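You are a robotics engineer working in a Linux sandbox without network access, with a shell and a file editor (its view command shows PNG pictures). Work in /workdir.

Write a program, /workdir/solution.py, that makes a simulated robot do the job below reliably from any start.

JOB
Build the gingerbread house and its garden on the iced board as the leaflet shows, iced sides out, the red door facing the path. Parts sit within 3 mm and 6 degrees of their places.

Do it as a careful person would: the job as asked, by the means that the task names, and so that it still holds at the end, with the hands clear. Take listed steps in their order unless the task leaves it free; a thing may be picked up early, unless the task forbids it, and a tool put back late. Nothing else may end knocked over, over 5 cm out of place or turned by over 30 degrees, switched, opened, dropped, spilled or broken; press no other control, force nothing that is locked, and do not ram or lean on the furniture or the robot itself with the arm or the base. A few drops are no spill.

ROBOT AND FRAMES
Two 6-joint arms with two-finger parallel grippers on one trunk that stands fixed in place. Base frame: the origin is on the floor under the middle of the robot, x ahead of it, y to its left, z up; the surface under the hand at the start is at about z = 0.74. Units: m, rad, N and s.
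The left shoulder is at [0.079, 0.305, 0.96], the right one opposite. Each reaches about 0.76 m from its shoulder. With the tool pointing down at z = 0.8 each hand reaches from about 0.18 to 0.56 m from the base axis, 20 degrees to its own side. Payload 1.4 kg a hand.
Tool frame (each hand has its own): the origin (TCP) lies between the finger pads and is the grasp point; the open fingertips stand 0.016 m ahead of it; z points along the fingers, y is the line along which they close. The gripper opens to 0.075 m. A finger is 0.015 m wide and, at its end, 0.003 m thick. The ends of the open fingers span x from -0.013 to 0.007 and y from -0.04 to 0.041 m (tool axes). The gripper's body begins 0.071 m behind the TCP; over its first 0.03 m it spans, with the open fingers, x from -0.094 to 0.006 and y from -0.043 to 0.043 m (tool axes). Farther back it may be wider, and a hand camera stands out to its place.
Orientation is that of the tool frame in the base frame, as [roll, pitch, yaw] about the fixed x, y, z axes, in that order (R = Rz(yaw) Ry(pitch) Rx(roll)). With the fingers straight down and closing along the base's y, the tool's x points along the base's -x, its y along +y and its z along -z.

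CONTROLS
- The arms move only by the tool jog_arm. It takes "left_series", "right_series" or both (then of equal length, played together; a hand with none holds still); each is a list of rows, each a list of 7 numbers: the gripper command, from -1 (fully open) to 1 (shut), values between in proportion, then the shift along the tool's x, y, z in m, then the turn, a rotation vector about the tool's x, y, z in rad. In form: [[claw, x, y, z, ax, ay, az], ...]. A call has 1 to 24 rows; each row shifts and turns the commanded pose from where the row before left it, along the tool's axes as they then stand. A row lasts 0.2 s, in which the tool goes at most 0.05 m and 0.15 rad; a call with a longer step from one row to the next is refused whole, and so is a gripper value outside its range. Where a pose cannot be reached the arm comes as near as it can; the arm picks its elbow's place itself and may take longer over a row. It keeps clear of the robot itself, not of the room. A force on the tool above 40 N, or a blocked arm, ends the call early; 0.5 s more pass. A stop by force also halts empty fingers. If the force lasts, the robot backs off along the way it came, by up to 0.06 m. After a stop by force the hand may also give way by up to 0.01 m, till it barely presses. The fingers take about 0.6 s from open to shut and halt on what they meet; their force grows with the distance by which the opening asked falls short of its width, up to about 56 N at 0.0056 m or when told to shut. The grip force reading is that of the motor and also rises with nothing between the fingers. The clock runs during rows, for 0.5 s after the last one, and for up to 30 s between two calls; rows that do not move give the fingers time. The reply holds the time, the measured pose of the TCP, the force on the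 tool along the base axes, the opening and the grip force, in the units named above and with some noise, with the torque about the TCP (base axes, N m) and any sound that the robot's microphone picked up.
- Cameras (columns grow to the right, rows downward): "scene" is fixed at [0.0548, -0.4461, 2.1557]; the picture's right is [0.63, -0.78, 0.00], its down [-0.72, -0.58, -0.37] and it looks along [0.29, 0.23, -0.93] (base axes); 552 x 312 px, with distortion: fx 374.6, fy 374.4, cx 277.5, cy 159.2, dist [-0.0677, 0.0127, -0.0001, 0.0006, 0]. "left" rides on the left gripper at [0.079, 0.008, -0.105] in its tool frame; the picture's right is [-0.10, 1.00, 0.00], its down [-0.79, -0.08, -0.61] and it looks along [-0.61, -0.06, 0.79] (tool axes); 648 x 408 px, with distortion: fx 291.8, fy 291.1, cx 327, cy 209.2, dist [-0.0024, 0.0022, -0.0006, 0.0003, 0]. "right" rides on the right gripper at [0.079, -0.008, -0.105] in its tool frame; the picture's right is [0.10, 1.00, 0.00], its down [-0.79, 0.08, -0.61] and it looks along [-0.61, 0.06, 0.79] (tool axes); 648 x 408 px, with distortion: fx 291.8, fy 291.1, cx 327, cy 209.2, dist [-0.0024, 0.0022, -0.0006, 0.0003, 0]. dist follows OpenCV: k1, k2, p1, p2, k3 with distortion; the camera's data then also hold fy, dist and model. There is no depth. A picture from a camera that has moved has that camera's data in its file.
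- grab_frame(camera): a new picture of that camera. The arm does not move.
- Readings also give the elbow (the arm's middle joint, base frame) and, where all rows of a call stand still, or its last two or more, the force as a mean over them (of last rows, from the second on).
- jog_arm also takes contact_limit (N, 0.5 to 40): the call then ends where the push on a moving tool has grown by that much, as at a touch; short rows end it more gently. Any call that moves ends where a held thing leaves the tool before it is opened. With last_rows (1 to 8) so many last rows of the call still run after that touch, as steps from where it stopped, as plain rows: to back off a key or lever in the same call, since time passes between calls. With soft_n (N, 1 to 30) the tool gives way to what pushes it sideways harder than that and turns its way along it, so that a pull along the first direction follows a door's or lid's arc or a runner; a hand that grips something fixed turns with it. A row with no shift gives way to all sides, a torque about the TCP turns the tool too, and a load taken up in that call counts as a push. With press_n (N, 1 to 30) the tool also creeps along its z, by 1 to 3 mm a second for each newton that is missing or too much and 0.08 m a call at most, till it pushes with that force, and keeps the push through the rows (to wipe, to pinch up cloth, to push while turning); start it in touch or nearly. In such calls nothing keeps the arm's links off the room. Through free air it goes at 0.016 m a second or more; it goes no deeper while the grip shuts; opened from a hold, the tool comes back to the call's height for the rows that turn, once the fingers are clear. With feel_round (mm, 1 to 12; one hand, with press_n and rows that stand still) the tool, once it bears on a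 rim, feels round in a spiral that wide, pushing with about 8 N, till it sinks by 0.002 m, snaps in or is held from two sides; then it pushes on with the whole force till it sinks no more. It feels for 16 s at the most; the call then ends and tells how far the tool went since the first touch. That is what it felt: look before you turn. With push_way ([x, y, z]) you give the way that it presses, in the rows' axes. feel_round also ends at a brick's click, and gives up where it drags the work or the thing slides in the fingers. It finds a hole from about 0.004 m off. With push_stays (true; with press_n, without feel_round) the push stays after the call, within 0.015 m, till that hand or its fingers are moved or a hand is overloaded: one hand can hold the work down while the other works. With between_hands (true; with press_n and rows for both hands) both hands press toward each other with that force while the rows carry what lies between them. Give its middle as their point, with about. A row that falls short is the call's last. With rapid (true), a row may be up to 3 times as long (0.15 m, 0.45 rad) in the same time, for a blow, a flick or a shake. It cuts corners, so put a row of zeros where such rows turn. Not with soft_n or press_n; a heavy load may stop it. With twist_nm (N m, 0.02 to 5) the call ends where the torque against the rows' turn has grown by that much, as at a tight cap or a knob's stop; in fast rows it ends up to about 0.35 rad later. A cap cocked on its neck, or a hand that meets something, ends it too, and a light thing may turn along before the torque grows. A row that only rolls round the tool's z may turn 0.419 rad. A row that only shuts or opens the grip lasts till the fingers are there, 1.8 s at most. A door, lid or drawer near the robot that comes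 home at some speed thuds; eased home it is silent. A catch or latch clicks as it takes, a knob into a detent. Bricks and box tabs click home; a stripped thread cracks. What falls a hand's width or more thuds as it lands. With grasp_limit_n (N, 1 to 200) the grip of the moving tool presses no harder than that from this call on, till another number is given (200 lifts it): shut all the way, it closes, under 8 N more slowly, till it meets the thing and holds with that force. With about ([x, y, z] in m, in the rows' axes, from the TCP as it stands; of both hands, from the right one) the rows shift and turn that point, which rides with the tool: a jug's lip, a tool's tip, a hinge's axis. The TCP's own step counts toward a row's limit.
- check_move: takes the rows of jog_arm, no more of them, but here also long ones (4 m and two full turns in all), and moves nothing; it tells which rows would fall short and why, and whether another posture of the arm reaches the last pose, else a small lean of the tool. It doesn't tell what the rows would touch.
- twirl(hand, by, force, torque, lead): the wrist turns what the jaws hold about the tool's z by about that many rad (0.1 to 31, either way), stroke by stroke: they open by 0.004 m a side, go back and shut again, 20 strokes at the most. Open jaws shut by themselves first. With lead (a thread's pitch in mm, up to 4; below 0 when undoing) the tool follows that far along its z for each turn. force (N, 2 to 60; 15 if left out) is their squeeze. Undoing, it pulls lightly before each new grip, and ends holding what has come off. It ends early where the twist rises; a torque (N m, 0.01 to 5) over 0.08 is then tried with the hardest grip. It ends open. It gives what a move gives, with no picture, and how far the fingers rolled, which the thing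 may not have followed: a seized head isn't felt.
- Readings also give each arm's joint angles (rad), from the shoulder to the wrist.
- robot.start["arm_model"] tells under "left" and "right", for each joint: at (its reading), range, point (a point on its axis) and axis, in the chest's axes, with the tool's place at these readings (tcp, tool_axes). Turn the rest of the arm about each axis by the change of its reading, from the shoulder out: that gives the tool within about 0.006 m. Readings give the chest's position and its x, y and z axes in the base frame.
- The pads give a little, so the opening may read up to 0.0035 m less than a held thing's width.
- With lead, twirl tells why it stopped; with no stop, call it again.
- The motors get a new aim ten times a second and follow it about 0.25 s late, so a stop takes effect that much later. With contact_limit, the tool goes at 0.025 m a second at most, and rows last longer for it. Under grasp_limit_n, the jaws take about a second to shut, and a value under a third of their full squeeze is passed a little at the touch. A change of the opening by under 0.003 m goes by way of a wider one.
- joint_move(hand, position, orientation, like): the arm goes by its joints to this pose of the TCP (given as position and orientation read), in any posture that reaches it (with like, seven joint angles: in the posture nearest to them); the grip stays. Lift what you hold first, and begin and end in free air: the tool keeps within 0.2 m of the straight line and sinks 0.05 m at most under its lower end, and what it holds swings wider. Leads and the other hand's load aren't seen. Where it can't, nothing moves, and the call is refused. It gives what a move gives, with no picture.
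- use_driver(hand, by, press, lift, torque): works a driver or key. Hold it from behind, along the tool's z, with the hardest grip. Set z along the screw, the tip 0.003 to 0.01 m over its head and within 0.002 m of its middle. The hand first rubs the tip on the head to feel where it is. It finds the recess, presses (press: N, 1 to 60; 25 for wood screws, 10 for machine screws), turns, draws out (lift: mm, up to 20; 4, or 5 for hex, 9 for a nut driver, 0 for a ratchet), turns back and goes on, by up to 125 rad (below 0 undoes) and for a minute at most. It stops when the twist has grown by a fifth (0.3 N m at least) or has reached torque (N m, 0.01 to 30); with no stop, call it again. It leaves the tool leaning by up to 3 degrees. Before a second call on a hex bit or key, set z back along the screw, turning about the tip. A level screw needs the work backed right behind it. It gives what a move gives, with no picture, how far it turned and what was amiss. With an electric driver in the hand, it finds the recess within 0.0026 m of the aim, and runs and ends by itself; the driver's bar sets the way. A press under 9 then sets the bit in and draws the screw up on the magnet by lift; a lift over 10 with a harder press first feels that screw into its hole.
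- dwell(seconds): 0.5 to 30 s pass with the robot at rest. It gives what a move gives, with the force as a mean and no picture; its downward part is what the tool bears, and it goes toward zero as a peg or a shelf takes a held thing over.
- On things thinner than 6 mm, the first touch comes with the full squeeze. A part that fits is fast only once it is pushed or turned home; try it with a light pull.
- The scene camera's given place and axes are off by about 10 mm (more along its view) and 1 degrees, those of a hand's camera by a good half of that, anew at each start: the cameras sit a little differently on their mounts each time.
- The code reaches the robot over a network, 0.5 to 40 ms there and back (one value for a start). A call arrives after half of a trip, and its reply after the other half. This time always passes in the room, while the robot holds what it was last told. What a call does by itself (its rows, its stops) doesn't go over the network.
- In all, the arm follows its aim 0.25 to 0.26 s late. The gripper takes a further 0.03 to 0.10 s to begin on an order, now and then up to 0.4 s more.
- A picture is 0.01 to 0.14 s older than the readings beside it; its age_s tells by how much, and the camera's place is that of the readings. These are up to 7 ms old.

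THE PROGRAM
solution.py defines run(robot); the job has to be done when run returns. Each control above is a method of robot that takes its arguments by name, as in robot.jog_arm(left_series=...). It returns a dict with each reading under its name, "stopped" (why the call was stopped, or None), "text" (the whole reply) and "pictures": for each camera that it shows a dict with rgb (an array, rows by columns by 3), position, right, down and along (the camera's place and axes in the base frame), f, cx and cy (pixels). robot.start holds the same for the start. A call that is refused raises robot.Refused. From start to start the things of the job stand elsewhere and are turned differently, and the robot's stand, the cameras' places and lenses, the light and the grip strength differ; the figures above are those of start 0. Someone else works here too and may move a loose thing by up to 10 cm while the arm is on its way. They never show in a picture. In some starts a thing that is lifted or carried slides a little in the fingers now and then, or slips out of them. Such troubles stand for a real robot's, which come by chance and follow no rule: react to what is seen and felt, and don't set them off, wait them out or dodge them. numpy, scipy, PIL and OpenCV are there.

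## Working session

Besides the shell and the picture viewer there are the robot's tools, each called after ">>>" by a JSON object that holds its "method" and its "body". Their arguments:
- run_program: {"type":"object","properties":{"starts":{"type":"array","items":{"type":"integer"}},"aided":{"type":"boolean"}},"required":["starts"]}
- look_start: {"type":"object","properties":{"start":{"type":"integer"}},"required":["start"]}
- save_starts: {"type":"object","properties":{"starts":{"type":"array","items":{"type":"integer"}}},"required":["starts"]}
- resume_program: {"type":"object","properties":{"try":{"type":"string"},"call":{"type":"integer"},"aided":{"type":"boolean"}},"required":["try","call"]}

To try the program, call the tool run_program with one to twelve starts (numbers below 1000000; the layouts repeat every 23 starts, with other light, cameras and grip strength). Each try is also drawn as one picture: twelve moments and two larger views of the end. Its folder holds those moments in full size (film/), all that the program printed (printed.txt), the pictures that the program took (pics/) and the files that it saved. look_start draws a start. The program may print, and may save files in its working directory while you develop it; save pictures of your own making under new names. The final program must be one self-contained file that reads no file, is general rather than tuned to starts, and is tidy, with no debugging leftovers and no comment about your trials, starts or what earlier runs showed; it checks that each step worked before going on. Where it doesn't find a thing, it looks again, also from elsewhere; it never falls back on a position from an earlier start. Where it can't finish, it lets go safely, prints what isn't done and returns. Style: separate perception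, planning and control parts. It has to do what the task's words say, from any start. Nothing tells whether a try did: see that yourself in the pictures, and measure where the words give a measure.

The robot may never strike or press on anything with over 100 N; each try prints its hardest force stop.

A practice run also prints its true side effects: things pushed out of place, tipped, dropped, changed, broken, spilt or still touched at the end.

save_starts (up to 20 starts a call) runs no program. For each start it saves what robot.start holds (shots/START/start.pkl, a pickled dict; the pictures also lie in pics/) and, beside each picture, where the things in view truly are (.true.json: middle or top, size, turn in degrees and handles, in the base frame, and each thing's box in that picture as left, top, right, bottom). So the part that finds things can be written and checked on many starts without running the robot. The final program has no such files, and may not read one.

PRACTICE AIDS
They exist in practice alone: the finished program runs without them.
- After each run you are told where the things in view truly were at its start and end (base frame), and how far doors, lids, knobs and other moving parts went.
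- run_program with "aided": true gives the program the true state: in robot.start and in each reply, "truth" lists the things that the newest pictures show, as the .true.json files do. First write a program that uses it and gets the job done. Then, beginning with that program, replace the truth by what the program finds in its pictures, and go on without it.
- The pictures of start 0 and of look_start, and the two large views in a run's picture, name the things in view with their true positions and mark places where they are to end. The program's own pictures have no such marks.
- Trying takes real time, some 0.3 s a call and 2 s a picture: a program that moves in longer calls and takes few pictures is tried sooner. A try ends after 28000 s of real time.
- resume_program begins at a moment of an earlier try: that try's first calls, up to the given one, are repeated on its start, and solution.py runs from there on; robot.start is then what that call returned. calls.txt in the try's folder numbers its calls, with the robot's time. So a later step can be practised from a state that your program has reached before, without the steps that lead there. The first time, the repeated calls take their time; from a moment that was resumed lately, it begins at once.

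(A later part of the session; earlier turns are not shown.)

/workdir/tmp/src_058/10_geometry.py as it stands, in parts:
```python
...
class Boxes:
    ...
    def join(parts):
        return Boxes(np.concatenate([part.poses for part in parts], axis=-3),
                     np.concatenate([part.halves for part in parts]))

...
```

```bash
cd /workdir && cat dev/replay.py | head -70; cat dev/truth.py; grep -n "" runs/059_start16/notes.txt | awk -F: '$1>0' | grep -n -E "^[0-9]+:(2[0-4][0-9]) " | cut -c1-220 | tail -30
```

```text
"""Offline: restore a run's fit and draw it.  exec(open('dev/replay.py').read()); R=Replay('025')"""
exec(open('/workdir/dev/lib.py').read())
sys.path.insert(0,'/workdir/dev')
import zlib
from pic import pics_of
_h=open('/workdir/dev/hooks.py').read()
exec(_h[_h.index('def all_bodies'):_h.index('def mark')])
_PL=[]
class Replay:
    def __init__(s,run):
        s.dir,s.L,s.P=pics_of(run);st=copy.deepcopy(s.L['start'])
        for c,p in st['pictures'].items():
            f=s.dir+'/pics/000_%s.png'%c
            p['rgb']=cv2.imread(f)[:,:,::-1].copy() if _g.glob(f) else np.zeros(p['rgb'],np.uint8)
        class R: start=st
        s.B=Builder(R);s.W=s.B.world
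    def reply(s,call): return s.L['log'][call-1-s.L['call0']][2]
    def view(s,call,cam=None):
        W=s.W
        if call==0:
            cam=cam or 'scene';p=s.B.start['pictures'][cam]
        else:
            name,kw,k=s.L['log'][call-1-s.L['call0']];cam=kw['camera']
            p=dict(k['pictures'][cam],rgb=cv2.imread(s.P[call])[:,:,::-1].copy())
        return View(p,{'scene':W.overhead,'left':W.arms[0].camera,'right':W.arms[1].camera}[cam],W.bodies())
    def at(s,call): set_state(s.B,s.L['states'][call])
    def before_fit(s,i):
        f=s.L['fits'][i];S=dict(f['state']);c=S['cov']
        if c.ndim==1:
            n=int((np.sqrt(8*len(c)+1)-1)/2);M=np.zeros((n,n));M[np.triu_indices(n)]=c;S['cov']=M+M.T-np.diag(M.diagonal())
        set_state(s.B,S);L=all_bodies(s.W)
        return [s.view(*v) for v in f['views']],[L[k] for k in f['wanted']],f['stages']
    def fit(s,i):
        V,wanted,stages=s.before_fit(i);F=Fit(s.W.belief,V,wanted,stages);F.accept();return F
def crop(I,box,scale=1):
    x0,y0,x1,y1=[int(v*scale) for v in box];return I[y0:y1,x0:x1]
def photo(v):
    I=np.clip(v.photo,0,255).astype(np.uint8)[:,:,::-1];return np.ascontiguousarray(I[::-1,::-1] if v.size[0]>600 else I)
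def outline(v,s=4,bodies=None):
    """photo enlarged, with the model's face borders"""
    w=v.but(lens=scaled_lens(v.lens,s/2),size=(v.size[0]*s//2,v.size[1]*s//2));D=Drawing(w,1);F=D.faces
    I=cv2.resize(np.clip(v.photo,0,255).astype(np.uint8)[:,:,::-1],None,fx=s,fy=s,interpolation=cv2.INTER_CUBIC)
    key=D.bodies[F]*100+D.paints[F]
    e=np.zeros(F.shape,bool);e[1:]|=key[1:]!=key[:-1];e[:,1:]|=key[:,1:]!=key[:,:-1]
    I[e]=(0.4*I[e]+0.6*np.array([255,255,0])).astype(np.uint8)
    return np.ascontiguousarray(I[::-1,::-1]) if v.size[0]>600 else I
"""truth.py RUN name c0 c1 : truth of a thing over calls"""
import sys,pickle,zlib,glob,numpy as np
L=pickle.loads(zlib.decompress(open(sorted(glob.glob('/workdir/runs/%s*'%sys.argv[1]))[0]+'/log.pkl','rb').read()))
for c in range(int(sys.argv[3]),int(sys.argv[4])+1):
    n,kw,k=L['log'][c-1-L['call0']]
    T=[(np.round(np.array(t['centre'])*1e3,1).tolist(),t.get('yaw'),t.get('tilt')) for t in (k.get('truth') or []) if sys.argv[2] in t['name']]
    g=' '.join('%s %s w%.1f f%.1f'%(a[0],np.round(np.array(k[a+'_position'])*1e3).astype(int),k[a+'_grip_width']*1e3,k[a+'_finger_force']) for a in ('left','right') if a+'_position' in k and (a+'_series' in kw))
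    print(c,n[:4],kw.get('camera',''),g,T,(k.get('stopped') or '')[:60])
```

```bash
cd /workdir && cat src/30_kit.py
```

```text
# ============================================================================
# The kit: its pieces, their places in the racks and on the board
# ============================================================================
# A piece stands in its x-z plane with its iced side towards -y. The board's and
# the racks' frames lie in the middle of their tops, x to the right, y away.

THICK = 6.7
SLOT = 7.7
STRIPE = 9.19
TENON = 11.3
APEX = 107.8
SWEET = (2.37, 2.2)
BOARD_Z, RACK_Z = 0.765, 0.758


def slab(shape, x0, z0, x1, z1, lean=0.0):
    shape.block((x0, -THICK / 2, z0), (x1, THICK / 2, z1), lean * DEG)


def gable_shape(door):
    def on_slope(run, rise):
        return (run + rise) * 0.5 ** 0.5, APEX + (rise - run) * 0.5 ** 0.5

    shape = Shape()
    shape.panel(mirrored([
        (25, -TENON), (25, 0), (57.8, 0), (57.8, APEX - 57.8), (47.1, APEX - 47.1), (47.1, 28.8),
        (37.5, 28.8), (37.5, APEX - 37.5), on_slope(37.15, 0), on_slope(37.15, 6), on_slope(35.9, 11.5),
        on_slope(25.3, 11.5), on_slope(24.05, 6), on_slope(24.05, 0), (0, APEX)]))
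    shape.pipe([(-31.4, 69.3), (0, 100.5), (31.4, 69.3)], 1.6, 1.6)
    if door:
        doorway = np.r_[[(13, 3.5)], arc(0, 29.9, 13, None, 0, 180, 9), [(-13, 3.5)]]
        shape.ice(doorway, "red")
        shape.pipe(doorway, 2.1, 1.6)
        shape.pipe(arc(0, 68.35, 9.05, None, 0, 359.9, 13), 3.2, 1.9, "green")
        for k, paint in enumerate(("red", "green", "yellow", "red")):
            for side in (-1, 1):
                shape.sweet(side * 23.5, 10 + 11.9 * k, paint, *SWEET)
        shape.sweet(7.05, 19.3, "yellow", 2, 2.2)
    else:
        shape.ice(arc(0, 48.05, 16.1, count=18), "pane")
        for line in (arc(0, 48.05, 16.1, None, 0, 359.9, 19),
                     [(-16.1, 48.05), (16.1, 48.05)], [(0, 31.95), (0, 64.15)]):
            shape.pipe(line, 2.1, 1.6)
        for k in range(-2, 3):
            shape.sweet(12.1 * k, 13.7, "icing", *SWEET)
    slab(shape, -57.8, 0, 57.8, 28.8)
    slab(shape, -37.5, 28.8, 37.5, APEX - 37.5)
    peak = APEX * 0.5 ** 0.5
    slab(shape, -peak, peak - 53, 53 - peak, peak, 45)
    slab(shape, 24 - peak, peak, 37.2 - peak, peak + 11.5, 45)
    slab(shape, peak - 37.2, peak, peak - 24, peak + 11.5, -45)
    slab(shape, -57.8, 28.8, -47.1, 60)
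    slab(shape, 47.1, 28.8, 57.8, 60)
    slab(shape, -25, -TENON, 25, 0)
    return shape.finish()


def wall_shape():
    shape = Shape()
    shape.panel(mirrored([(35.6, 0), (35.6, 31.5), (44.9, 31.5), (44.9, 0), (55.9, 0), (55.9, 58)]))
    for x in (-16.15, 16.15):
        shape.ice(rectangle(x - 8.9, 18.2, x + 8.9, 37.8), "pane")
        for k in (-1, 0, 1):
            shape.pipe([(x + 8.9 * k, 17.5), (x + 8.9 * k, 38.5)], 2.1, 1.6)
            shape.pipe([(x - 9.6, 28 + 9.8 * k), (x + 9.6, 28 + 9.8 * k)], 2.1, 1.6)
    for part in ((-55.9, 31.5, 55.9, 58), (-35.6, 0, 35.6, 31.5), (-55.9, 0, -44.9, 31.5), (44.9, 0, 55.9, 31.5)):
        slab(shape, *part)
    return shape.finish()


def roof_shape():
    shape = Shape()
    shape.panel(rectangle(-62, 0, 62, 88), [rectangle(35.2 * k, 49.2, 45.3 * k, 65.6) for k in (-1, 1)])
    for z, paint, count in ((79.7, "green", 6), (62.55, "red", 3), (44.5, "yellow", 6),
                            (29.6, "green", 6), (15.2, "red", 6)):
        for x in 19.16 * (np.arange(count) - (count - 1) / 2):
            shape.pipe(arc(x, z, 9.85, 10.0, 180, 360, 7), 1.6, 1.6)
            shape.sweet(x, z - 2.2, paint, *SWEET)
    for part in ((-62, 0, 62, 49.2), (-62, 65.6, 62, 88), (-35.2, 0, 35.2, 88), (-62, 0, -45.3, 88), (45.3, 0, 62, 88)):
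        slab(shape, *part)
    return shape.finish()


def tree_shape(crown, paint, sweets, sweet_paints):
    shape = Shape()
    height = crown[-1][1]
    shape.panel(mirrored([(8, -TENON), (8, 0)] + crown[:-1] + [(1.45, height)]))
    shape.ice(inset(mirrored(crown[:-1] + [(0, height + 2.4)]), 1.6), paint)
    for (x, z), sweet_paint in zip(sweets, itertools.cycle(sweet_paints)):
        shape.sweet(x, z, sweet_paint, *SWEET)
    shape.ice_the_back()
    for (wide, low), (_, high) in zip(crown[::2], crown[1::2]):
        slab(shape, -wide, low, wide, (low + high) / 2)
        slab(shape, -0.7 * wide, (low + high) / 2, 0.7 * wide, high)
    slab(shape, -8, -TENON, 8, 0)
    return shape.finish()


def fence_shape():
    shape = Shape()
    shape.panel(mirrored([(18, -TENON), (18, 0), (30, 0), (30, 24.6), (22.5, 32.35),
                          (15, 24.6), (7.5, 32.35), (0, 24.6)]))
    for z in (8.7, 19.8):
        shape.pipe([(-27.2, z), (27.2, z)], 1.6, 1.6)
    for k in (-3, -1, 1, 3):
        shape.pipe([(7.55 * k, 3.7), (7.55 * k, 28.5)], 2.1, 1.6)
    shape.ice_the_back()
    slab(shape, -30, 0, 30, 32.4)
    slab(shape, -18, -TENON, 18, 0)
    return shape.finish()


def cane_shape():
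    shape = Shape()
    angle = np.r_[0, np.linspace(0, np.pi, 9), np.pi]
    sides = np.c_[np.cos(angle), 0 * angle, -np.sin(angle)]
    hubs = np.c_[np.full(11, 10.06), np.zeros(11), np.r_[-12, np.full(9, 52.1), 50.2]]
    shape.candy(hubs - 10.06 * sides, sides, 3.85, 16.3)
    shape.block((-3.9, -3.9, -12), (3.9, 3.9, 50))
    shape.block((-3.9, -3.9, 50), (24, 3.9, 66))
    return shape.finish()


def stick_shape():
    shape = Shape()
    shape.candy(np.array([(-60, 0, 0), (60, 0, 0)]), [(0, 0, -1)] * 2, 5.4, 17.2)
    shape.block((-60, -5.4, -5.4), (60, 5.4, 5.4))
    return shape.finish()


def socket(kind, x, y):
    """Outline of the hole that a piece stands in."""
    if kind == "cane":
        return arc(x, y, 4.2, count=14)
    half = {"gable": 25.8, "wall": 56.5, "roof": 62.6, "tree": 8.5, "fence": 18.6}[kind.split()[-1]]
    return rectangle(x - half, y - SLOT / 2, x + half, y + SLOT / 2)


def board_shape():
    shape = Shape()
    shape.box((-137, -122, -25), (137, 122, -13), "slate")
    shape.loft([lying(rectangle(i - 125, i - 110, 125 - i, 110 - i), z)
                for i, z in ((0, -13), (0, -1.55), (1.55, 0))], "snow")
    shape.block((-125, -110, -13), (125, 110, 0))
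    for place in leaflet_steps():
        if place.kind not in ("wall", "roof", "stick"):
            shape.face([lying(socket(place.kind, *place.pose[:2, 3] / MM), 0.05)], "hole")
    for k in range(6):
        shape.face([lying(arc(3 * (-1) ** k, -21 - 15.57 * k, 5.8, count=14), 0.4)], "button")
    return shape.finish()


def rack_shape(name):
    shape, half_length = Shape(), 145 if name == "panel rack" else 120
    shape.box((-half_length, -75, -18), (half_length, 75, 0), "wood")
    for kind, seat in RACKS[name]:
        if kind != "stick":
            shape.face([lying(socket(kind, *seat[:2, 3] / MM), 0.05)], "slot")
    for x in (-40, 40) if name == "garden rack" else ():
        for near, far, top in ((40.9, 45.9, 13), (45.9, 58.9, 8.2), (58.9, 63.9, 13)):
            shape.box((x - 4, near, 0), (x + 4, far, top), "wood")
    return shape.finish()


def leaflet_shape():
    shape = Shape()
    shape.box((-200, -1, 0), (200, 1, 286), "snow", solid=False)
    shape.block((-210, -5, 0), (210, 40, 296))
    return shape.finish()


def at(x, y, z=0.0, yaw=0.0):
    return shift(x * MM, y * MM, z * MM) @ turn(z=yaw * DEG)


def roof_place(side):
    return at(0, 35.55, APEX, 90 * side) @ turn(x=-45 * DEG) @ at(0, -THICK / 2, -88)


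SHAPES = {
    "door gable": gable_shape(True), "window gable": gable_shape(False),
    "wall": wall_shape(), "roof": roof_shape(), "stick": stick_shape(),
    "cane": cane_shape(), "fence": fence_shape(),
    "tall tree": tree_shape(
        [(26.4, 0), (10.3, 29.1), (20.1, 29.1), (6, 54.1), (13.2, 54.1), (0, 78.4)], "green",
        [(0, 60.5), (5.8, 40.8), (-6.7, 36), (0, 23.5), (10.6, 11.6), (-11.9, 9.5)], ("yellow", "red")),
    "small tree": tree_shape(
        [(20.7, 0), (8.3, 21.4), (15.9, 21.4), (4.9, 40), (10.4, 40), (0, 57.8)], "icing",
        [(0, 45.3), (4.7, 30.9), (-5.4, 27.3), (0, 18.2), (8.5, 9.3), (-9.7, 7.5)], ("blue",))}

JOINTS = {kind: np.array(spots) * MM for kind, spots in {  # where a piece meets the others
    "door gable": [(-25, 0, -TENON), (25, 0, -TENON)], "window gable": [(-25, 0, -TENON), (25, 0, -TENON)],
    "wall": [(-40, 0, 15), (40, 0, 15)], "roof": [(-40, 0, 57), (40, 0, 57)],
    "stick": [(-50, 0, 0), (50, 0, 0)], "cane": [(0, 0, -12)], "fence": [(-18, 0, -TENON), (18, 0, -TENON)],
    "tall tree": [(-8, 0, -TENON), (8, 0, -TENON)], "small tree": [(-8, 0, -TENON), (8, 0, -TENON)]}.items()}

CANDY = ("cane", "stick")

SPANS = {  # where a piece that lies flat has two opposite edges: x, z, width, direction, and whether a notch is tight
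    **dict.fromkeys(("door gable", "window gable"), [(0, -7, 50, 0, False)] + [span for k in (-1, 1) for span in (
        (52.45 * k, 42, 10.7, 0, True), (26.9 * k, 91.5, 12.7, -45 * k, False))]),
    "wall": [(x, 29, 58, 90, False) for x in (-27, -14, 0, 14, 27)],
    "roof": [(53.65 * k, 57.4, 16.7, 0, True) for k in (-1, 1)],
    "tall tree": [(0, -7, 16, 0, False), (0, 1, 52.8, 0, False), (0, 29.5, 40.2, 0, False)],
    "small tree": [(0, -7, 16, 0, False), (0, 1, 41.4, 0, False), (0, 22, 31.8, 0, False)],
    "fence": [(0, 12, 60, 0, False), (0, -7, 36, 0, False)],
    "cane": [(0, z, 7.7, 0, False) for z in (0, 12, 24, 36)], "stick": []}

HOUSE = {  # the height at which the gables hold each part of the house
    "door gable": 0.0, "window gable": 0.0, "wall": 0.03, "roof": 0.09, "stick": 0.09}

RACKS = {
    "panel rack": [
        ("door gable", at(-71.4, 54.2, 0.5)), ("window gable", at(71.4, 54.2, 0.5)),
        ("roof", at(-71.4, 0, -11.5)), ("roof", at(71.4, 0, -11.5)),
        ("wall", at(-71.4, -54.2, -12)), ("wall", at(71.4, -54.2, -12))],
    "garden rack": [
        ("tall tree", at(-77.5, 2.3)), ("small tree", at(-3.5, 2.3)),
        ("fence", at(-79.8, -51.8, 0.5)), ("fence", at(-1.4, -51.8, 0.5)),
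        ("cane", at(52.7, -52, -1.3) @ turn(y=0.05)), ("cane", at(62.7, 2, -1.3) @ turn(y=0.05)),
        ("stick", at(0, 52.4, 13.6))]}


class Place:
    """Where a piece goes on the board or in a rack, and the straight way by which it gets there."""

    def __init__(self, support, name, kind, pose, way=(0, 0, 1), depth=TENON, mouth=None):
        self.support, self.name, self.kind, self.pose = support, name, kind, pose
        self.way = np.array(way) / norm(way)
        self.depth = depth * MM  # this far back along its way, the piece is clear of all
        self.mouth = (mouth or depth) * MM  # and from here on it is guided
        self.drop = 0.006 if kind == "stick" else 0.0  # a groove leaves no room for the fingers
        self.loose = kind in ("roof", "stick")  # these are not centred by what they rest on
        self.slack = 0.0 if self.loose else 0.004  # the others drop home by themselves from this much higher
        self.piece = None
        self.upright, self.lean = self, 0.0

    def ways_in(self):
        """A gable that the hand cannot hold upright over its slot may go in leaning."""
        leans = (12, 15, 18) if "gable" in self.kind and self.support.name == "board" else ()
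        return [self] + [self.leaning(lean * DEG) for lean in leans]

    def leaning(self, lean):
        """This place, with the piece wedged in the mouth of its slot and leaning towards the robot."""
        sunk, foot = (SLOT - THICK * np.cos(lean)) / np.sin(lean) + 1, shifts(self.pose[:3, 3])
        pose = (foot @ at(0, 0.3 - SLOT / 2) @ turn(x=lean) @ at(0, THICK / 2, TENON - sunk)
                @ inverse(foot) @ self.pose)
        place = Place(self.support, self.name, self.kind, pose, pose[:3, 2], sunk)
        place.upright, place.lean, place.slack = self, lean, 0.0
        return place

    def turned(self, yaw):
        return Place(self.support, self.name, self.kind, shifts(self.pose[:3, 3]) @ turn(z=yaw))

    def poses(self):
        """All poses, alike to look at, in which the piece may be let go."""
        pose = shifts(self.way * self.drop) @ self.pose
        if self.kind != "stick":
            return pose[None]
        return np.array([pose @ turn(z=flip) @ turn(x=roll * DEG)
                         for flip in (0, np.pi) for roll in range(0, 360, 15)])

    def likely_poses(self):
        """How a piece may come to rest here, in the base frame: true, leaning, turned or caught on the rim."""
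        poses = [way.pose for way in self.ways_in()[:2]]
        if "gable" in self.kind:
            poses += [self.pose @ turn(x=lean * DEG) for lean in (-5, 5)]
        if self.kind == "cane":
            poses += [self.turned(yaw * DEG).pose for yaw in range(0, 360, 45)]
        if self.kind == "fence":
            poses += [self.pose @ at(30 * k, 0) @ turn(y=13 * k * DEG) @ at(-reach * k, 0)
                      for k in (-1, 1) for reach in (31, 35)]
        return self.support.pose @ np.array(poses)

    def miss(self, piece):
        """From where the middle of a piece belongs to where it is, in the support's axes."""
        return apply(inverse(self.support.pose), piece.middle) - apply(self.pose, piece.shape.middle)

    def holds(self, piece, tolerance=0.003):
        pose = inverse(self.support.pose) @ piece.pose
        turned = norm(offset(self.pose, pose)[3:])
        if self.kind == "stick":
            turned = np.arccos(min(abs(self.pose[:3, 0] @ pose[:3, 0]), 1))
        return piece.name == self.kind and norm(self.miss(piece)) < tolerance and turned < tolerance * 35

    def props(self, piece):
        """Whether the piece is a gable that has its foot in this place and leans towards the robot."""
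        pose, feet = inverse(self.support.pose) @ piece.pose, JOINTS[self.kind]
        return (piece.name == self.kind and "gable" in self.kind and pose[1, 2] < -2 * DEG
                and np.abs(apply(pose, feet) - apply(self.pose, feet)).max() < 0.009)

    def bears(self, piece):
        """Whether the piece is down in this place, if not quite true."""
        return self.props(piece) or self.holds(piece, 0.007) and self.miss(piece) @ self.way < 0.0025


def leaflet_steps(board=None):
    return [Place(board, *step) for step in (
        ("back gable", "window gable", at(0, 75.8, 0, 180)),
        ("front gable", "door gable", at(0, -4.7)),
        ("left wall", "wall", at(-42.25, 35.55, 0, -90), (0, 0, 1), 71, 29.5),
        ("right wall", "wall", at(42.25, 35.55, 0, 90), (0, 0, 1), 71, 29.5),
        ("left roof", "roof", roof_place(-1), (-1, 0, 1)),
        ("right roof", "roof", roof_place(1), (1, 0, 1)),
        ("ridge", "stick", at(0, 35.55, 115.4, 90), (0, 0, 1), 2),
        ("left cane", "cane", at(-34.25, -54.05, -1, 180)),
        ("right cane", "cane", at(34.25, -54.05, -1)),
        ("left tree", "tall tree", at(-88.6, -45)),
        ("right tree", "small tree", at(88.6, -45)),
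        ("left fence", "fence", at(-58.25, -92.3)),
        ("right fence", "fence", at(58.25, -92.3)))]


def finger_shape(side):
    """A finger in the tool's axes; the inside of its tip lies at y = 0."""
    shape = Shape()
    z = np.array([-44.6, -32.9, -15.1, 13.8])
    front, back = np.full(4, 8.5), np.array([-65.2, -48.4, -33.1, -5.2])
    inner, outer = (z[-1] - z) * 0.057, np.array([20.3, 15.6, 7.9, 2.4])
    a, b, c, d = (np.c_[x, side * y, z] for x, y in
                  ((front, inner), (front, outer), (back, outer), (back, inner)))
    faces = [np.r_[b, a[::-1]], np.r_[a, d[::-1]], [a[-1], b[-1], c[-1], d[-1]]]
    faces += [[p[i], p[i + 1], q[i + 1], q[i]] for p, q in ((c, b), (d, c)) for i in range(3)]
    for face in faces:
        shape.face([np.array(face)[::side]], "metal")

    def span(x0, x1, y0, y1, z0, z1):
        return (x0, min(side * y0, side * y1), z0), (x1, max(side * y0, side * y1), z1)

    shape.box(*span(-92, 9.5, 1, 26.5, -70, -43.7), "hidden")
    shape.box(*span(-92, 9.5, -33.5, 27.5, -77.5, -69), "hidden", solid=False)
    shape.block(*span(-6, 8.5, 0, 5, 2, 15.5))
    shape.block(*span(-17, 8.5, 1, 8.5, -14, 2))
    shape.block(*span(-32, 8.5, 2, 14, -28, -14))
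    shape.block(*span(-48, 8.5, 2, 20, -44, -28))
    shape.block(*span(-15, -1, 0.5, 8, -35, 6.5), 44 * DEG)
    shape.block(*span(-11, 5, 2, 20, -85, -35), 48 * DEG)
    return shape.finish()


def palm_shape():
    """The gripper's body, its motor and its camera."""
    shape = Shape()
    shape.box((-94, -48, -101), (7, 48, -75), "hidden")
    shape.box((-75, -31, -205), (-13, 31, -101), "hidden")
    shape.box((-13, -14, -135), (68, 14, -105), "hidden")
    shape.box((68, -22, -132), (100, 22, -98), "hidden")
    return shape.finish()


def wake_shape():
    """The room behind a hand: for its wrist however bent, and for drawing back."""
    shape = Shape()
    shape.box((-119, -75, -300), (31, 75, -130), "hidden")
    shape.block((-94, -48, -130), (7, 48, -101))
    shape.block((31, -24, -192), (104, 24, -96))
    return shape.finish()


def link_shapes():
    """Upper arm, forearm and wrist; the robot wants extra room round the elbow."""
    upper, fore, wrist = Shape(), Shape(), Shape()
    upper.box((-35, -40, -35), (35, 40, 299), "hidden")
    fore.box((-35, -35, 5), (275, 35, 95), "hidden")
    fore.block((-75, -75, -50), (75, 75, 135))
    wrist.box((-31, -35, -40), (105, 35, 80), "hidden")
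    return [shape.finish() for shape in (upper, fore, wrist)]
```

```bash
cd /workdir && python3 - <<'E'
import pickle,zlib,numpy as np
from scipy.spatial.transform import Rotation as Ro
for run,cs,nm in (('059_start16',range(232,243),'door'),('059_start14',range(342,352),'roof')):
    L=pickle.loads(zlib.decompress(open('runs/%s/log.pkl'%run,'rb').read()))
    for c in cs:
        n,kw,k=L['log'][c-1-L['call0']]
        if n=='jog_arm' and (k['stopped'] or c in(239,348)):
            print(c,k['text'][:900].replace('\n',' | '))
            print({a:b for a,b in kw.items()})
            print(np.round(Ro.from_euler('xyz',k['left_orientation']).as_matrix(),2).tolist())
        T=[(t['name'],np.round(np.array(t['centre'])*1e3,1).tolist(),t.get('yaw'),t.get('tilt')) for t in (k.get('truth') or []) if nm in t['name']]
        if n!='jog_arm':print(c,T)
E
grep -E "^(2[0-4][0-9]) " runs/059_start16/notes.txt | cut -c1-200 | tail -20; ls runs/059_start16/pics | head -100 | tail -50 | tr '\n' ' '
```

```text
233 [('gingerbread door gable', [327.0, -56.0, 743.0], 175.0, 90)]
235 [('gingerbread door gable', [327.0, -56.0, 743.0], 175.0, 90)]
237 [('gingerbread door gable', [327.0, -56.0, 743.0], 175.0, 90)]
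239 time: 491.9 | left_position: [0.324, -0.1106, 0.761] | left_orientation: [-3.117, 0.257, 1.464] | left_force: [-1.0, 0.8, 1.3] | left_wrist_torque: [0.02, -0.01, 0.02] | left_grip_width: 0.0637 | left_finger_force: 0.1 | left_joint angles: [0.993, 1.009, 0.0, 1.187, 0.759, 1.391, -0.67] | left_elbow: [0.1926, 0.0955, 1.1018] | right_position: [0.2747, -0.3667, 1.1252] | right_orientation: [-3.002, 0.478, -3.114] | right_force: [-0.5, -0.2, 0.0] | right_wrist_torque: [0.01, -0.05, -0.02] | right_grip_width: 0.075 | right_finger_force: 0.1 | right_joint angles: [-0.246, -0.304, 0.0, 1.504, 1.445, 1.583, -0.241] | right_elbow: [0.0055, -0.286, 1.2112] | left joints allow a turn about the tool's z of: [1.396, -2.793] | chest position: [-0.0, -0.0001, 0.9601] | chest axes: [[1.0, 0.0, 0.0], [0.0, 1.0, 0.0], [0.0, 0.0, 1.0]]
{'left_series': [[-0.7066666666666668, 0.0036915827693584924, -0.0012476142548171754, 0.004747404556295298, 0.01109544865307266, 0.01167335567145, 0.002895824050216903], [-0.7066666666666668, 0.0023105550382113704, -0.0009766460683414135, 0.0031861437712410456, 0.001850249581285044, 0.00841562152473839, -0.00037779475732090134], [-0.7066666666666668, -2.7755575615628914e-17, 5.551115123125783e-17, 0.0, 1.0086041931476466e-18, -2.6361899607217898e-20, 7.346450194651105e-18]]}
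[[0.1, 0.99, -0.05], [0.96, -0.11, -0.25], [-0.25, -0.02, -0.97]]
240 time: 494.1 | left_position: [0.3272, -0.116, 0.771] | left_orientation: [-3.128, 0.281, 1.464] | left_force: [-0.6, -0.4, 1.1] | left_wrist_torque: [-0.05, 0.0, 0.02] | left_grip_width: 0.0394 | left_finger_force: 0.1 | left_joint angles: [0.991, 0.993, 0.0, 1.176, 0.761, 1.382, -0.668] | left_elbow: [0.1931, 0.0979, 1.1053] | right_position: [0.2748, -0.3668, 1.1252] | right_orientation: [-3.0, 0.478, -3.114] | right_force: [1.1, 0.1, -0.3] | right_wrist_torque: [0.0, 0.03, 0.01] | right_grip_width: 0.075 | right_finger_force: 0.1 | right_joint angles: [-0.244, -0.304, 0.0, 1.503, 1.445, 1.583, -0.241] | right_elbow: [0.0055, -0.286, 1.2112] | left joints allow a turn about the tool's z of: [1.396, -2.793] | chest position: [-0.0, -0.0001, 0.9601] | chest axes: [[1.0, 0.0, 0.0], [0.0, 1.0, 0.0], [0.0, 0.0, 1.0]] | heard: crash | stops so far: 1, the hardest at 40 N | stopped in row 2 (left hand): the force on the tool passed its
{'left_series': [[-0.7066666666666668, -0.004130311677280923, 0.0027923150197392, -0.006640002253746724, -0.0012619631794936323, -0.017842240329668968, 0.0012582443694151343], [1.0, 5.551115123125783e-17, -5.551115123125783e-17, 0.0, 6.001962446827478e-19, -1.3127313790493509e-17, 1.2727884769370187e-18]], 'grasp_limit_n': 8.0}
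[[0.1, 0.99, -0.04], [0.96, -0.11, -0.27], [-0.28, -0.01, -0.96]]
241 [('gingerbread door gable', [-7695.0, -252.0, -60000.0], 175.0, 90)]
242 [('gingerbread door gable', [-7695.0, -252.0, -60000.0], 175.0, 90)]
342 [('gingerbread roof panel', [409.0, 342.0, 790.0], -96.0, 0), ('gingerbread roof panel', [541.0, -48.0, 769.0], 180.0, 90)]
344 [('gingerbread roof panel', [409.0, 342.0, 790.0], -96.0, 0), ('gingerbread roof panel', [541.0, -48.0, 769.0], 180.0, 90)]
347 [('gingerbread roof panel', [409.0, 342.0, 790.0], -96.0, 0), ('gingerbread roof panel', [541.0, -48.0, 769.0], 180.0, 90)]
348 time: 761.7 | left_position: [0.4875, -0.0561, 0.7821] | left_orientation: [-3.077, 0.789, 1.613] | left_force: [-0.7, 0.2, 1.1] | left_wrist_torque: [0.01, 0.03, 0.02] | left_grip_width: 0.0242 | left_finger_force: 0.2 | left_joint angles: [0.553, 1.031, 0.0, 1.183, 0.471, 0.901, -0.84] | left_elbow: [0.2698, 0.171, 1.0936] | right_position: [0.2718, -0.3656, 1.1236] | right_orientation: [-3.007, 0.475, -3.11] | right_force: [0.5, 0.2, 0.5] | right_wrist_torque: [0.0, -0.03, 0.03] | right_grip_width: 0.0749 | right_finger_force: 0.0 | right_joint angles: [-0.248, -0.312, 0.0, 1.515, 1.449, 1.576, -0.248] | right_elbow: [0.0006, -0.2842, 1.2093] | left joints allow a turn about the tool's z of: [1.222, -2.967] | chest position: [-0.0001, 0.0001, 0.9601] | chest axes: [[1.0, 0.0, 0.0], [0.0, 1.0, 0.0], [0.0, 0.0, 1.0]]
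{'left_series': [[0.368, -0.0008576871517373963, -0.001086314421506529, 0.00014682112393271662, 0.007976198854827199, -0.00781888191208473, 0.008294138131843836], [0.368, -0.001682387282874842, -0.0003589348035068496, 0.0024632421969914553, 0.0035795241458075546, -0.005718376200813496, 0.00825395648277537], [0.368, 0.0, -5.551115123125783e-17, 0.0, -2.180422659308562e-18, -7.831279001168939e-17, -1.800491484569118e-18]]}
[[-0.03, 1.0, -0.03], [0.7, -0.0, -0.71], [-0.71, -0.05, -0.7]]
349 time: 763.5 | left_position: [0.4936, -0.055, 0.7942] | left_orientation: [-3.098, 0.805, 1.604] | left_force: [2.0, -0.5, -0.3] | left_wrist_torque: [0.0, 0.07, 0.01] | left_grip_width: 0.001 | left_finger_force: 0.1 | left_joint angles: [0.545, 1.011, 0.0, 1.18, 0.475, 0.894, -0.84] | left_elbow: [0.2695, 0.1755, 1.1001] | right_position: [0.2721, -0.3654, 1.1236] | right_orientation: [-3.007, 0.475, -3.108] | right_force: [-0.2, -0.9, 0.4] | right_wrist_torque: [0.02, 0.03, 0.0] | right_grip_width: 0.0749 | right_finger_force: 0.1 | right_joint angles: [-0.248, -0.312, 0.0, 1.515, 1.447, 1.574, -0.25] | right_elbow: [0.0006, -0.2842, 1.2093] | left joints allow a turn about the tool's z of: [1.222, -2.967] | chest position: [-0.0001, 0.0001, 0.9601] | chest axes: [[1.0, 0.0, 0.0], [0.0, 1.0, 0.0], [0.0, 0.0, 1.0]] | heard: crash | stops so far: 1, the hardest at 40 N | stopped in row 2 (left hand): the force on the tool passed 
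{'left_series': [[0.368, -0.001054168130494193, -0.0003158704342982044, -0.005512922841014012, -0.005527870891240457, 0.004701556100261347, -0.003443293622428131], [1.0, 0.0, 1.1102230246251565e-16, 0.0, 4.810897173434671e-18, -3.993649821706882e-17, 4.275521627209427e-18]], 'grasp_limit_n': 8.0}
[[-0.02, 1.0, -0.02], [0.69, 0.0, -0.72], [-0.72, -0.03, -0.69]]
350 [('gingerbread roof panel', [409.0, 342.0, 790.0], -96.0, 0), ('gingerbread roof panel', [-7750.0, 2756.0, -60000.0], -180.0, 90)]
351 [('gingerbread roof panel', [409.0, 342.0, 790.0], -96.0, 0), ('gingerbread roof panel', [-7750.0, 2756.0, -60000.0], -180.0, 90)]
105_right.json 105_right.png 107_left.json 107_left.png 108_right.json 108_right.png 111_left.json 111_left.png 112_right.json 112_right.png 117_left.json 117_left.png 118_right.json 118_right.png 121_left.json 121_left.png 122_right.json 122_right.png 127_right.json 127_right.png 129_right.json 129_right.png 131_right.json 131_right.png 147_right.json 147_right.png 148_left.json 148_left.png 151_right.json 151_right.png 152_left.json 152_left.png 154_right.json 154_right.png 155_left.json 155_left.png 159_right.json 159_right.png 160_left.json 160_left.png 163_right.json 163_right.png 164_left.json 164_left.png 170_left.json 170_left.png 172_left.json 172_left.png 175_left.json 175_left.png 
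```

```bash
cd /workdir && python3 - <<'E'
import pickle,zlib,glob,numpy as np
for d in sorted(glob.glob('runs/05[2-9]_*')):
    try: L=pickle.loads(zlib.decompress(open(d+'/log.pkl','rb').read()))
    except Exception as e: continue
    out=[];prev=None
    for i,(n,kw,k) in enumerate(L['log']):
        if n=='jog_arm':
            if kw.get('grasp_limit_n',200)<100:
                h='left' if 'left_series' in kw else 'right'
                r=kw[h+'_series'][0]
                out.append('c%d lim%g w%.0f>%.1f f%.0f z%.0f dz%.0f%s'%(i+1,kw['grasp_limit_n'],prev[h+'_grip_width']*1e3,k[h+'_grip_width']*1e3,k[h+'_finger_force'],k[h+'_position'][2]*1e3,r[3]*1e3,(' CRASH' if 'crash' in k['text'] else '')+(' STOP' if k['stopped'] else '')))
            prev=k
    if out: print(d[5:],'; '.join(out))
E
```

```text
056_start0 c79 lim8 w18>0.7 f0 z769 dz-4; c121 lim8 w18>0.1 f0 z769 dz2; c160 lim8 w18>0.1 f11 z770 dz-4
056_start10 c339 lim8 w18>5.0 f12 z782 dz3 CRASH; c358 lim8 w72>0.2 f40 z776 dz5; c372 lim8 w72>0.8 f0 z776 dz-4; c388 lim8 w72>0.0 f40 z771 dz4; c402 lim8 w72>0.3 f0 z776 dz-3; c422 lim8 w18>0.2 f9 z782 dz-9
056_start11 c138 lim8 w50>25.5 f0 z775 dz-4 CRASH STOP; c167 lim8 w50>7.4 f9 z760 dz-9; c200 lim8 w50>7.0 f6 z769 dz-3; c222 lim8 w50>7.3 f9 z761 dz-10
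056_start2 c231 lim8 w18>0.3 f44 z784 dz-1 CRASH STOP; c234 lim8 w0>0.3 f44 z784 dz-1
056_start4 c68 lim8 w27>0.6 f0 z759 dz-10; c107 lim8 w27>0.2 f0 z759 dz-8; c127 lim8 w27>0.0 f0 z758 dz-8; c161 lim8 w27>0.1 f0 z759 dz-9
056_start6 c118 lim8 w65>0.1 f44 z792 dz-4; c134 lim8 w64>0.1 f30 z789 dz-2; c150 lim8 w64>0.1 f33 z792 dz-3; c164 lim8 w65>0.0 f0 z792 dz-6; c183 lim8 w64>0.0 f0 z792 dz-8; c199 lim8 w64>0.3 f17 z792 dz-6
056_start9 c206 lim8 w72>6.6 f21 z800 dz1; c318 lim8 w24>16.5 f8 z763 dz-0
057_start1 c244 lim8 w24>16.3 f10 z782 dz-4
057_start11 c131 lim8 w75>54.7 f0 z775 dz-0 CRASH STOP; c134 lim8 w55>18.7 f0 z776 dz1
057_start2 c70 lim8 w74>59.3 f7 z760 dz0
057_start6 c84 lim8 w24>16.4 f8 z772 dz-6
057_start7 c89 lim8 w64>49.4 f11 z783 dz-8; c335 lim8 w74>59.8 f6 z760 dz-12
059_start12 c162 lim8 w72>57.3 f11 z788 dz-4; c246 lim8 w74>59.8 f8 z787 dz-3
059_start14 c349 lim8 w24>1.0 f0 z794 dz-6 CRASH STOP
059_start15 c142 lim8 w74>59.5 f7 z785 dz4
059_start16 c240 lim8 w64>39.4 f0 z771 dz-7 CRASH STOP
059_start19 c205 lim8 w74>59.2 f7 z780 dz-5; c297 lim8 w72>57.5 f6 z784 dz-6
059_start21 c130 lim8 w74>59.5 f7 z784 dz-7; c256 lim8 w54>39.3 f7 z776 dz-4
059_start23 c117 lim8 w24>16.3 f8 z776 dz-9
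```

```bash
cd /workdir && python3 - <<'E'
import pickle,zlib,glob,numpy as np,re
for d in sorted(glob.glob('runs/0*')):
    try: L=pickle.loads(zlib.decompress(open(d+'/log.pkl','rb').read()))
    except Exception as e: continue
    out=[];prev=L.get('start')
    for i,e in enumerate(L['log']):
        n,kw,k=e
        if n=='jog_arm' and isinstance(k,dict):
            h='left' if 'left_series' in kw else 'right'
            if 'crash' in k.get('text','') and prev:
                out.append('c%d lim%s w%.0f>%.1f ask%.1f z%.0f %s'%(i+1,kw.get('grasp_limit_n'),prev[h+'_grip_width']*1e3,k[h+'_grip_width']*1e3,(1-kw[h+'_series'][-1][0])*37.5,k[h+'_position'][2]*1e3,(' STOP '+k['stopped'][:30] if k['stopped'] else '')))
            prev=k
    if out: print(d[5:],'; '.join(out))
E
cat dev/x11.py
```

```text
008_start2 c20 lim30.0 w21>5.3 ask0.0 z828 
038_start2 c49 limNone w7>7.2 ask6.4 z920  STOP stopped in row 11 (right hand)
041_start23 c93 limNone w67>65.4 ask65.4 z848  STOP stopped in row 2 (left hand): 
041_start34 c79 limNone w75>66.8 ask66.4 z848 
041_start39 c63 limNone w75>66.8 ask66.4 z972  STOP stopped in row 2 (right hand):
042_start23 c24 lim2 w75>47.7 ask0.0 z846  STOP stopped in row 1 (left hand): 
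042_start34 c35 lim4 w75>56.2 ask0.0 z847  STOP stopped in row 1 (left hand): ; c62 lim4 w74>62.0 ask62.0 z848  STOP stopped in row 1 (left hand): 
042_start50 c39 lim5 w75>55.7 ask0.0 z853  STOP stopped in row 1 (left hand): 
044_start23 c29 lim8.5 w66>75.0 ask75.0 z844 ; c145 lim8.5 w66>74.8 ask75.0 z848 
044_start34 c29 lim8.5 w66>74.8 ask75.0 z847 ; c141 lim8.5 w66>75.1 ask75.0 z849 
044_start50 c51 lim8.5 w75>62.6 ask65.4 z850 
045_start39 c112 limNone w75>66.6 ask66.7 z844 
046_start23 c31 limNone w73>66.8 ask66.5 z847 ; c70 limNone w73>66.6 ask66.5 z846 ; c89 limNone w73>60.1 ask59.4 z789  STOP stopped in row 1 (right hand):
046_start34 c25 limNone w73>56.8 ask66.5 z845 ; c42 limNone w73>66.3 ask66.5 z848 ; c212 limNone w73>58.5 ask58.4 z791  STOP stopped in row 1 (right hand):
046_start39 c24 limNone w73>66.6 ask66.5 z846 ; c45 limNone w73>66.5 ask66.5 z846 ; c158 limNone w73>58.7 ask58.4 z766  STOP stopped in row 1 (right hand):
046_start50 c77 limNone w73>56.1 ask66.1 z852 ; c97 limNone w73>65.9 ask66.5 z854 ; c205 limNone w73>59.4 ask59.4 z779 
047_start25 c240 limNone w75>66.2 ask66.3 z1008 
047_start34 c51 limNone w17>18.1 ask10.4 z958 
047_start45 c44 limNone w17>16.7 ask10.4 z987 
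056_start0 c29 limNone w7>17.8 ask17.7 z1026 
056_start10 c339 lim8.0 w18>5.0 ask0.0 z782 
056_start11 c138 lim8.0 w50>25.5 ask0.0 z775  STOP stopped in row 2 (right hand):
056_start2 c231 lim8.0 w18>0.3 ask0.0 z784  STOP stopped in row 2 (left hand): 
056_start4 c50 limNone w7>18.2 ask17.7 z1000 
056_start6 c81 limNone w7>17.9 ask17.7 z966 
057_start11 c131 lim8.0 w75>54.7 ask0.0 z775  STOP stopped in row 2 (left hand): 
057_start5 c33 limNone w7>18.0 ask17.7 z922 
059_start14 c349 lim8.0 w24>1.0 ask0.0 z794  STOP stopped in row 2 (left hand): 
059_start15 c332 limNone w7>17.8 ask17.7 z938 
059_start16 c240 lim8.0 w64>39.4 ask0.0 z771  STOP stopped in row 2 (left hand): 
059_start17 c45 limNone w7>17.9 ask17.7 z912 
059_start18 c134 limNone w7>17.9 ask17.7 z933 
059_start21 c208 limNone w7>17.9 ask17.7 z951 
059_start22 c275 limNone w18>6.9 ask6.4 z1011 
059_start23 c397 limNone w7>17.9 ask17.7 z882 

LIMIT=1250
def main(B):
    W=B.world;seed=int(abs(SPY.start['left_position'][0])*1e4+abs(SPY.start['right_position'][1])*1e6);rng=np.random.default_rng(seed)
    SPY.limit=LIMIT
    B.survey()
    kinds=['stick','cane','wall','fence','wall','tall tree','roof','cane','small tree','door gable','stick','window gable']
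    kinds=list(np.roll(kinds,seed%12))
    P=Drive.play;CARRY=[False];TODO=[None]
    def drop(s):
        arm=s.arm;piece=arm.held;m=piece.middle;TODO[0]=None;grip=s.grip
        z=[0.]*6;o=max(grip-0.3,-1)
        r=SPY.jog_arm(**{arm.name+'_series':[[o]+z]*4})
        r=SPY.jog_arm(**{arm.name+'_series':[[grip]+z]})
        for a in W.arms: a.take_reading(r)
        print('\nDROP call %d %s from %s'%(SPY.n,piece.name,np.round(m,3)))
        if arm.has_dropped(): raise Stuck('a piece has slipped out of the fingers')
    def play(s,poses,grip,options):
        arm=s.arm
        if arm.held and TODO[0] is not None and not W.other(arm).held and grip==s.grip and CARRY[0] and arm.width<0.0115:
            left=TODO[0];TODO[0]-=len(poses)
            if left<len(poses):
                P(s,poses[:max(left,1)],grip,{});drop(s);return poses[max(left,1):]
        return P(s,poses,grip,options)
    Drive.play=play
    def carrying(cls,name):
        f=getattr(cls,name)
        def g(*a,**k):
            CARRY[0]=True
            try: return f(*a,**k)
            finally: CARRY[0]=False
        setattr(cls,name,g)
    carrying(Drive,'travel')
    PW=Builder.post_watch
    def pw(s,seating,*h):
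        if TODO[0] is not None: drop(s.drives[seating.arm])
        return PW(s,seating,*h)
    Builder.post_watch=pw
    S=Builder.search
    def search(s,piece):
        S(s,piece);print('FOUND call %d %s at %s ny %.2f on %s %s'%(SPY.n,piece.name,np.round(piece.middle,4),piece.pose[2,1],piece.parent and piece.parent.name,'stray' if piece in W.strays else 'seated'))
    Builder.search=search
    def crashed(n0): return any('crash' in k.get('text','') for _,_,k in SPY.log[n0:])
    def junk():
        for a in W.arms:
            if a.held:
                q=a.held;a.held=None;W.lose(q);B.drives[a].jaws(0.03)
        for q in W.pieces:
            if q in W.unknown: W.unknown.remove(q);q.put(shift(3,0,0));q.name='junk'
            if q in W.strays: W.strays.discard(q);q.name='junk'
    for kind in kinds:
        place=next((p for p in W.places if p.kind==kind and p.piece is None),None)
        if place is None or not B.free_pieces(place): continue
        n0,mishaps,drops=SPY.n,0,0;TODO[0]=int(rng.integers(0,50));target=place
        while target.piece is None or B.is_crooked(target):
            try:
                if drops and kind in('wall','roof','stick') and B.held() and (B.planner.route(B.held(),place,[(a,present_grasp(a)) for a in W.arms if a.held]).holds[1:]==[]): break
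                B.step(target)
            except Stuck as m:
                print('Trying again: %s.'%m);mishaps+=1;drops+='slipped' in str(m)
                with contextlib.suppress(Stuck): B.recover()
                if mishaps>4 or crashed(n0): break
        ok=target.piece is not None or bool(B.held()) and mishaps<=4 and not crashed(n0)
        print('RESULT %s %s calls %d mishaps %d'%(kind,'CRASH' if crashed(n0) else 'ok' if ok else 'FAILED',SPY.n-n0,mishaps));TODO[0]=None
        if ok and B.held():
            for _ in range(4):
                with contextlib.suppress(Stuck):
                    if B.held():
                        a=next(a for a in W.arms if a.held);q=a.held;B.set_down(a);q.name='junk'
        if not ok or B.held(): junk()
VERBOSE=0
KEEP=('Error',)
```

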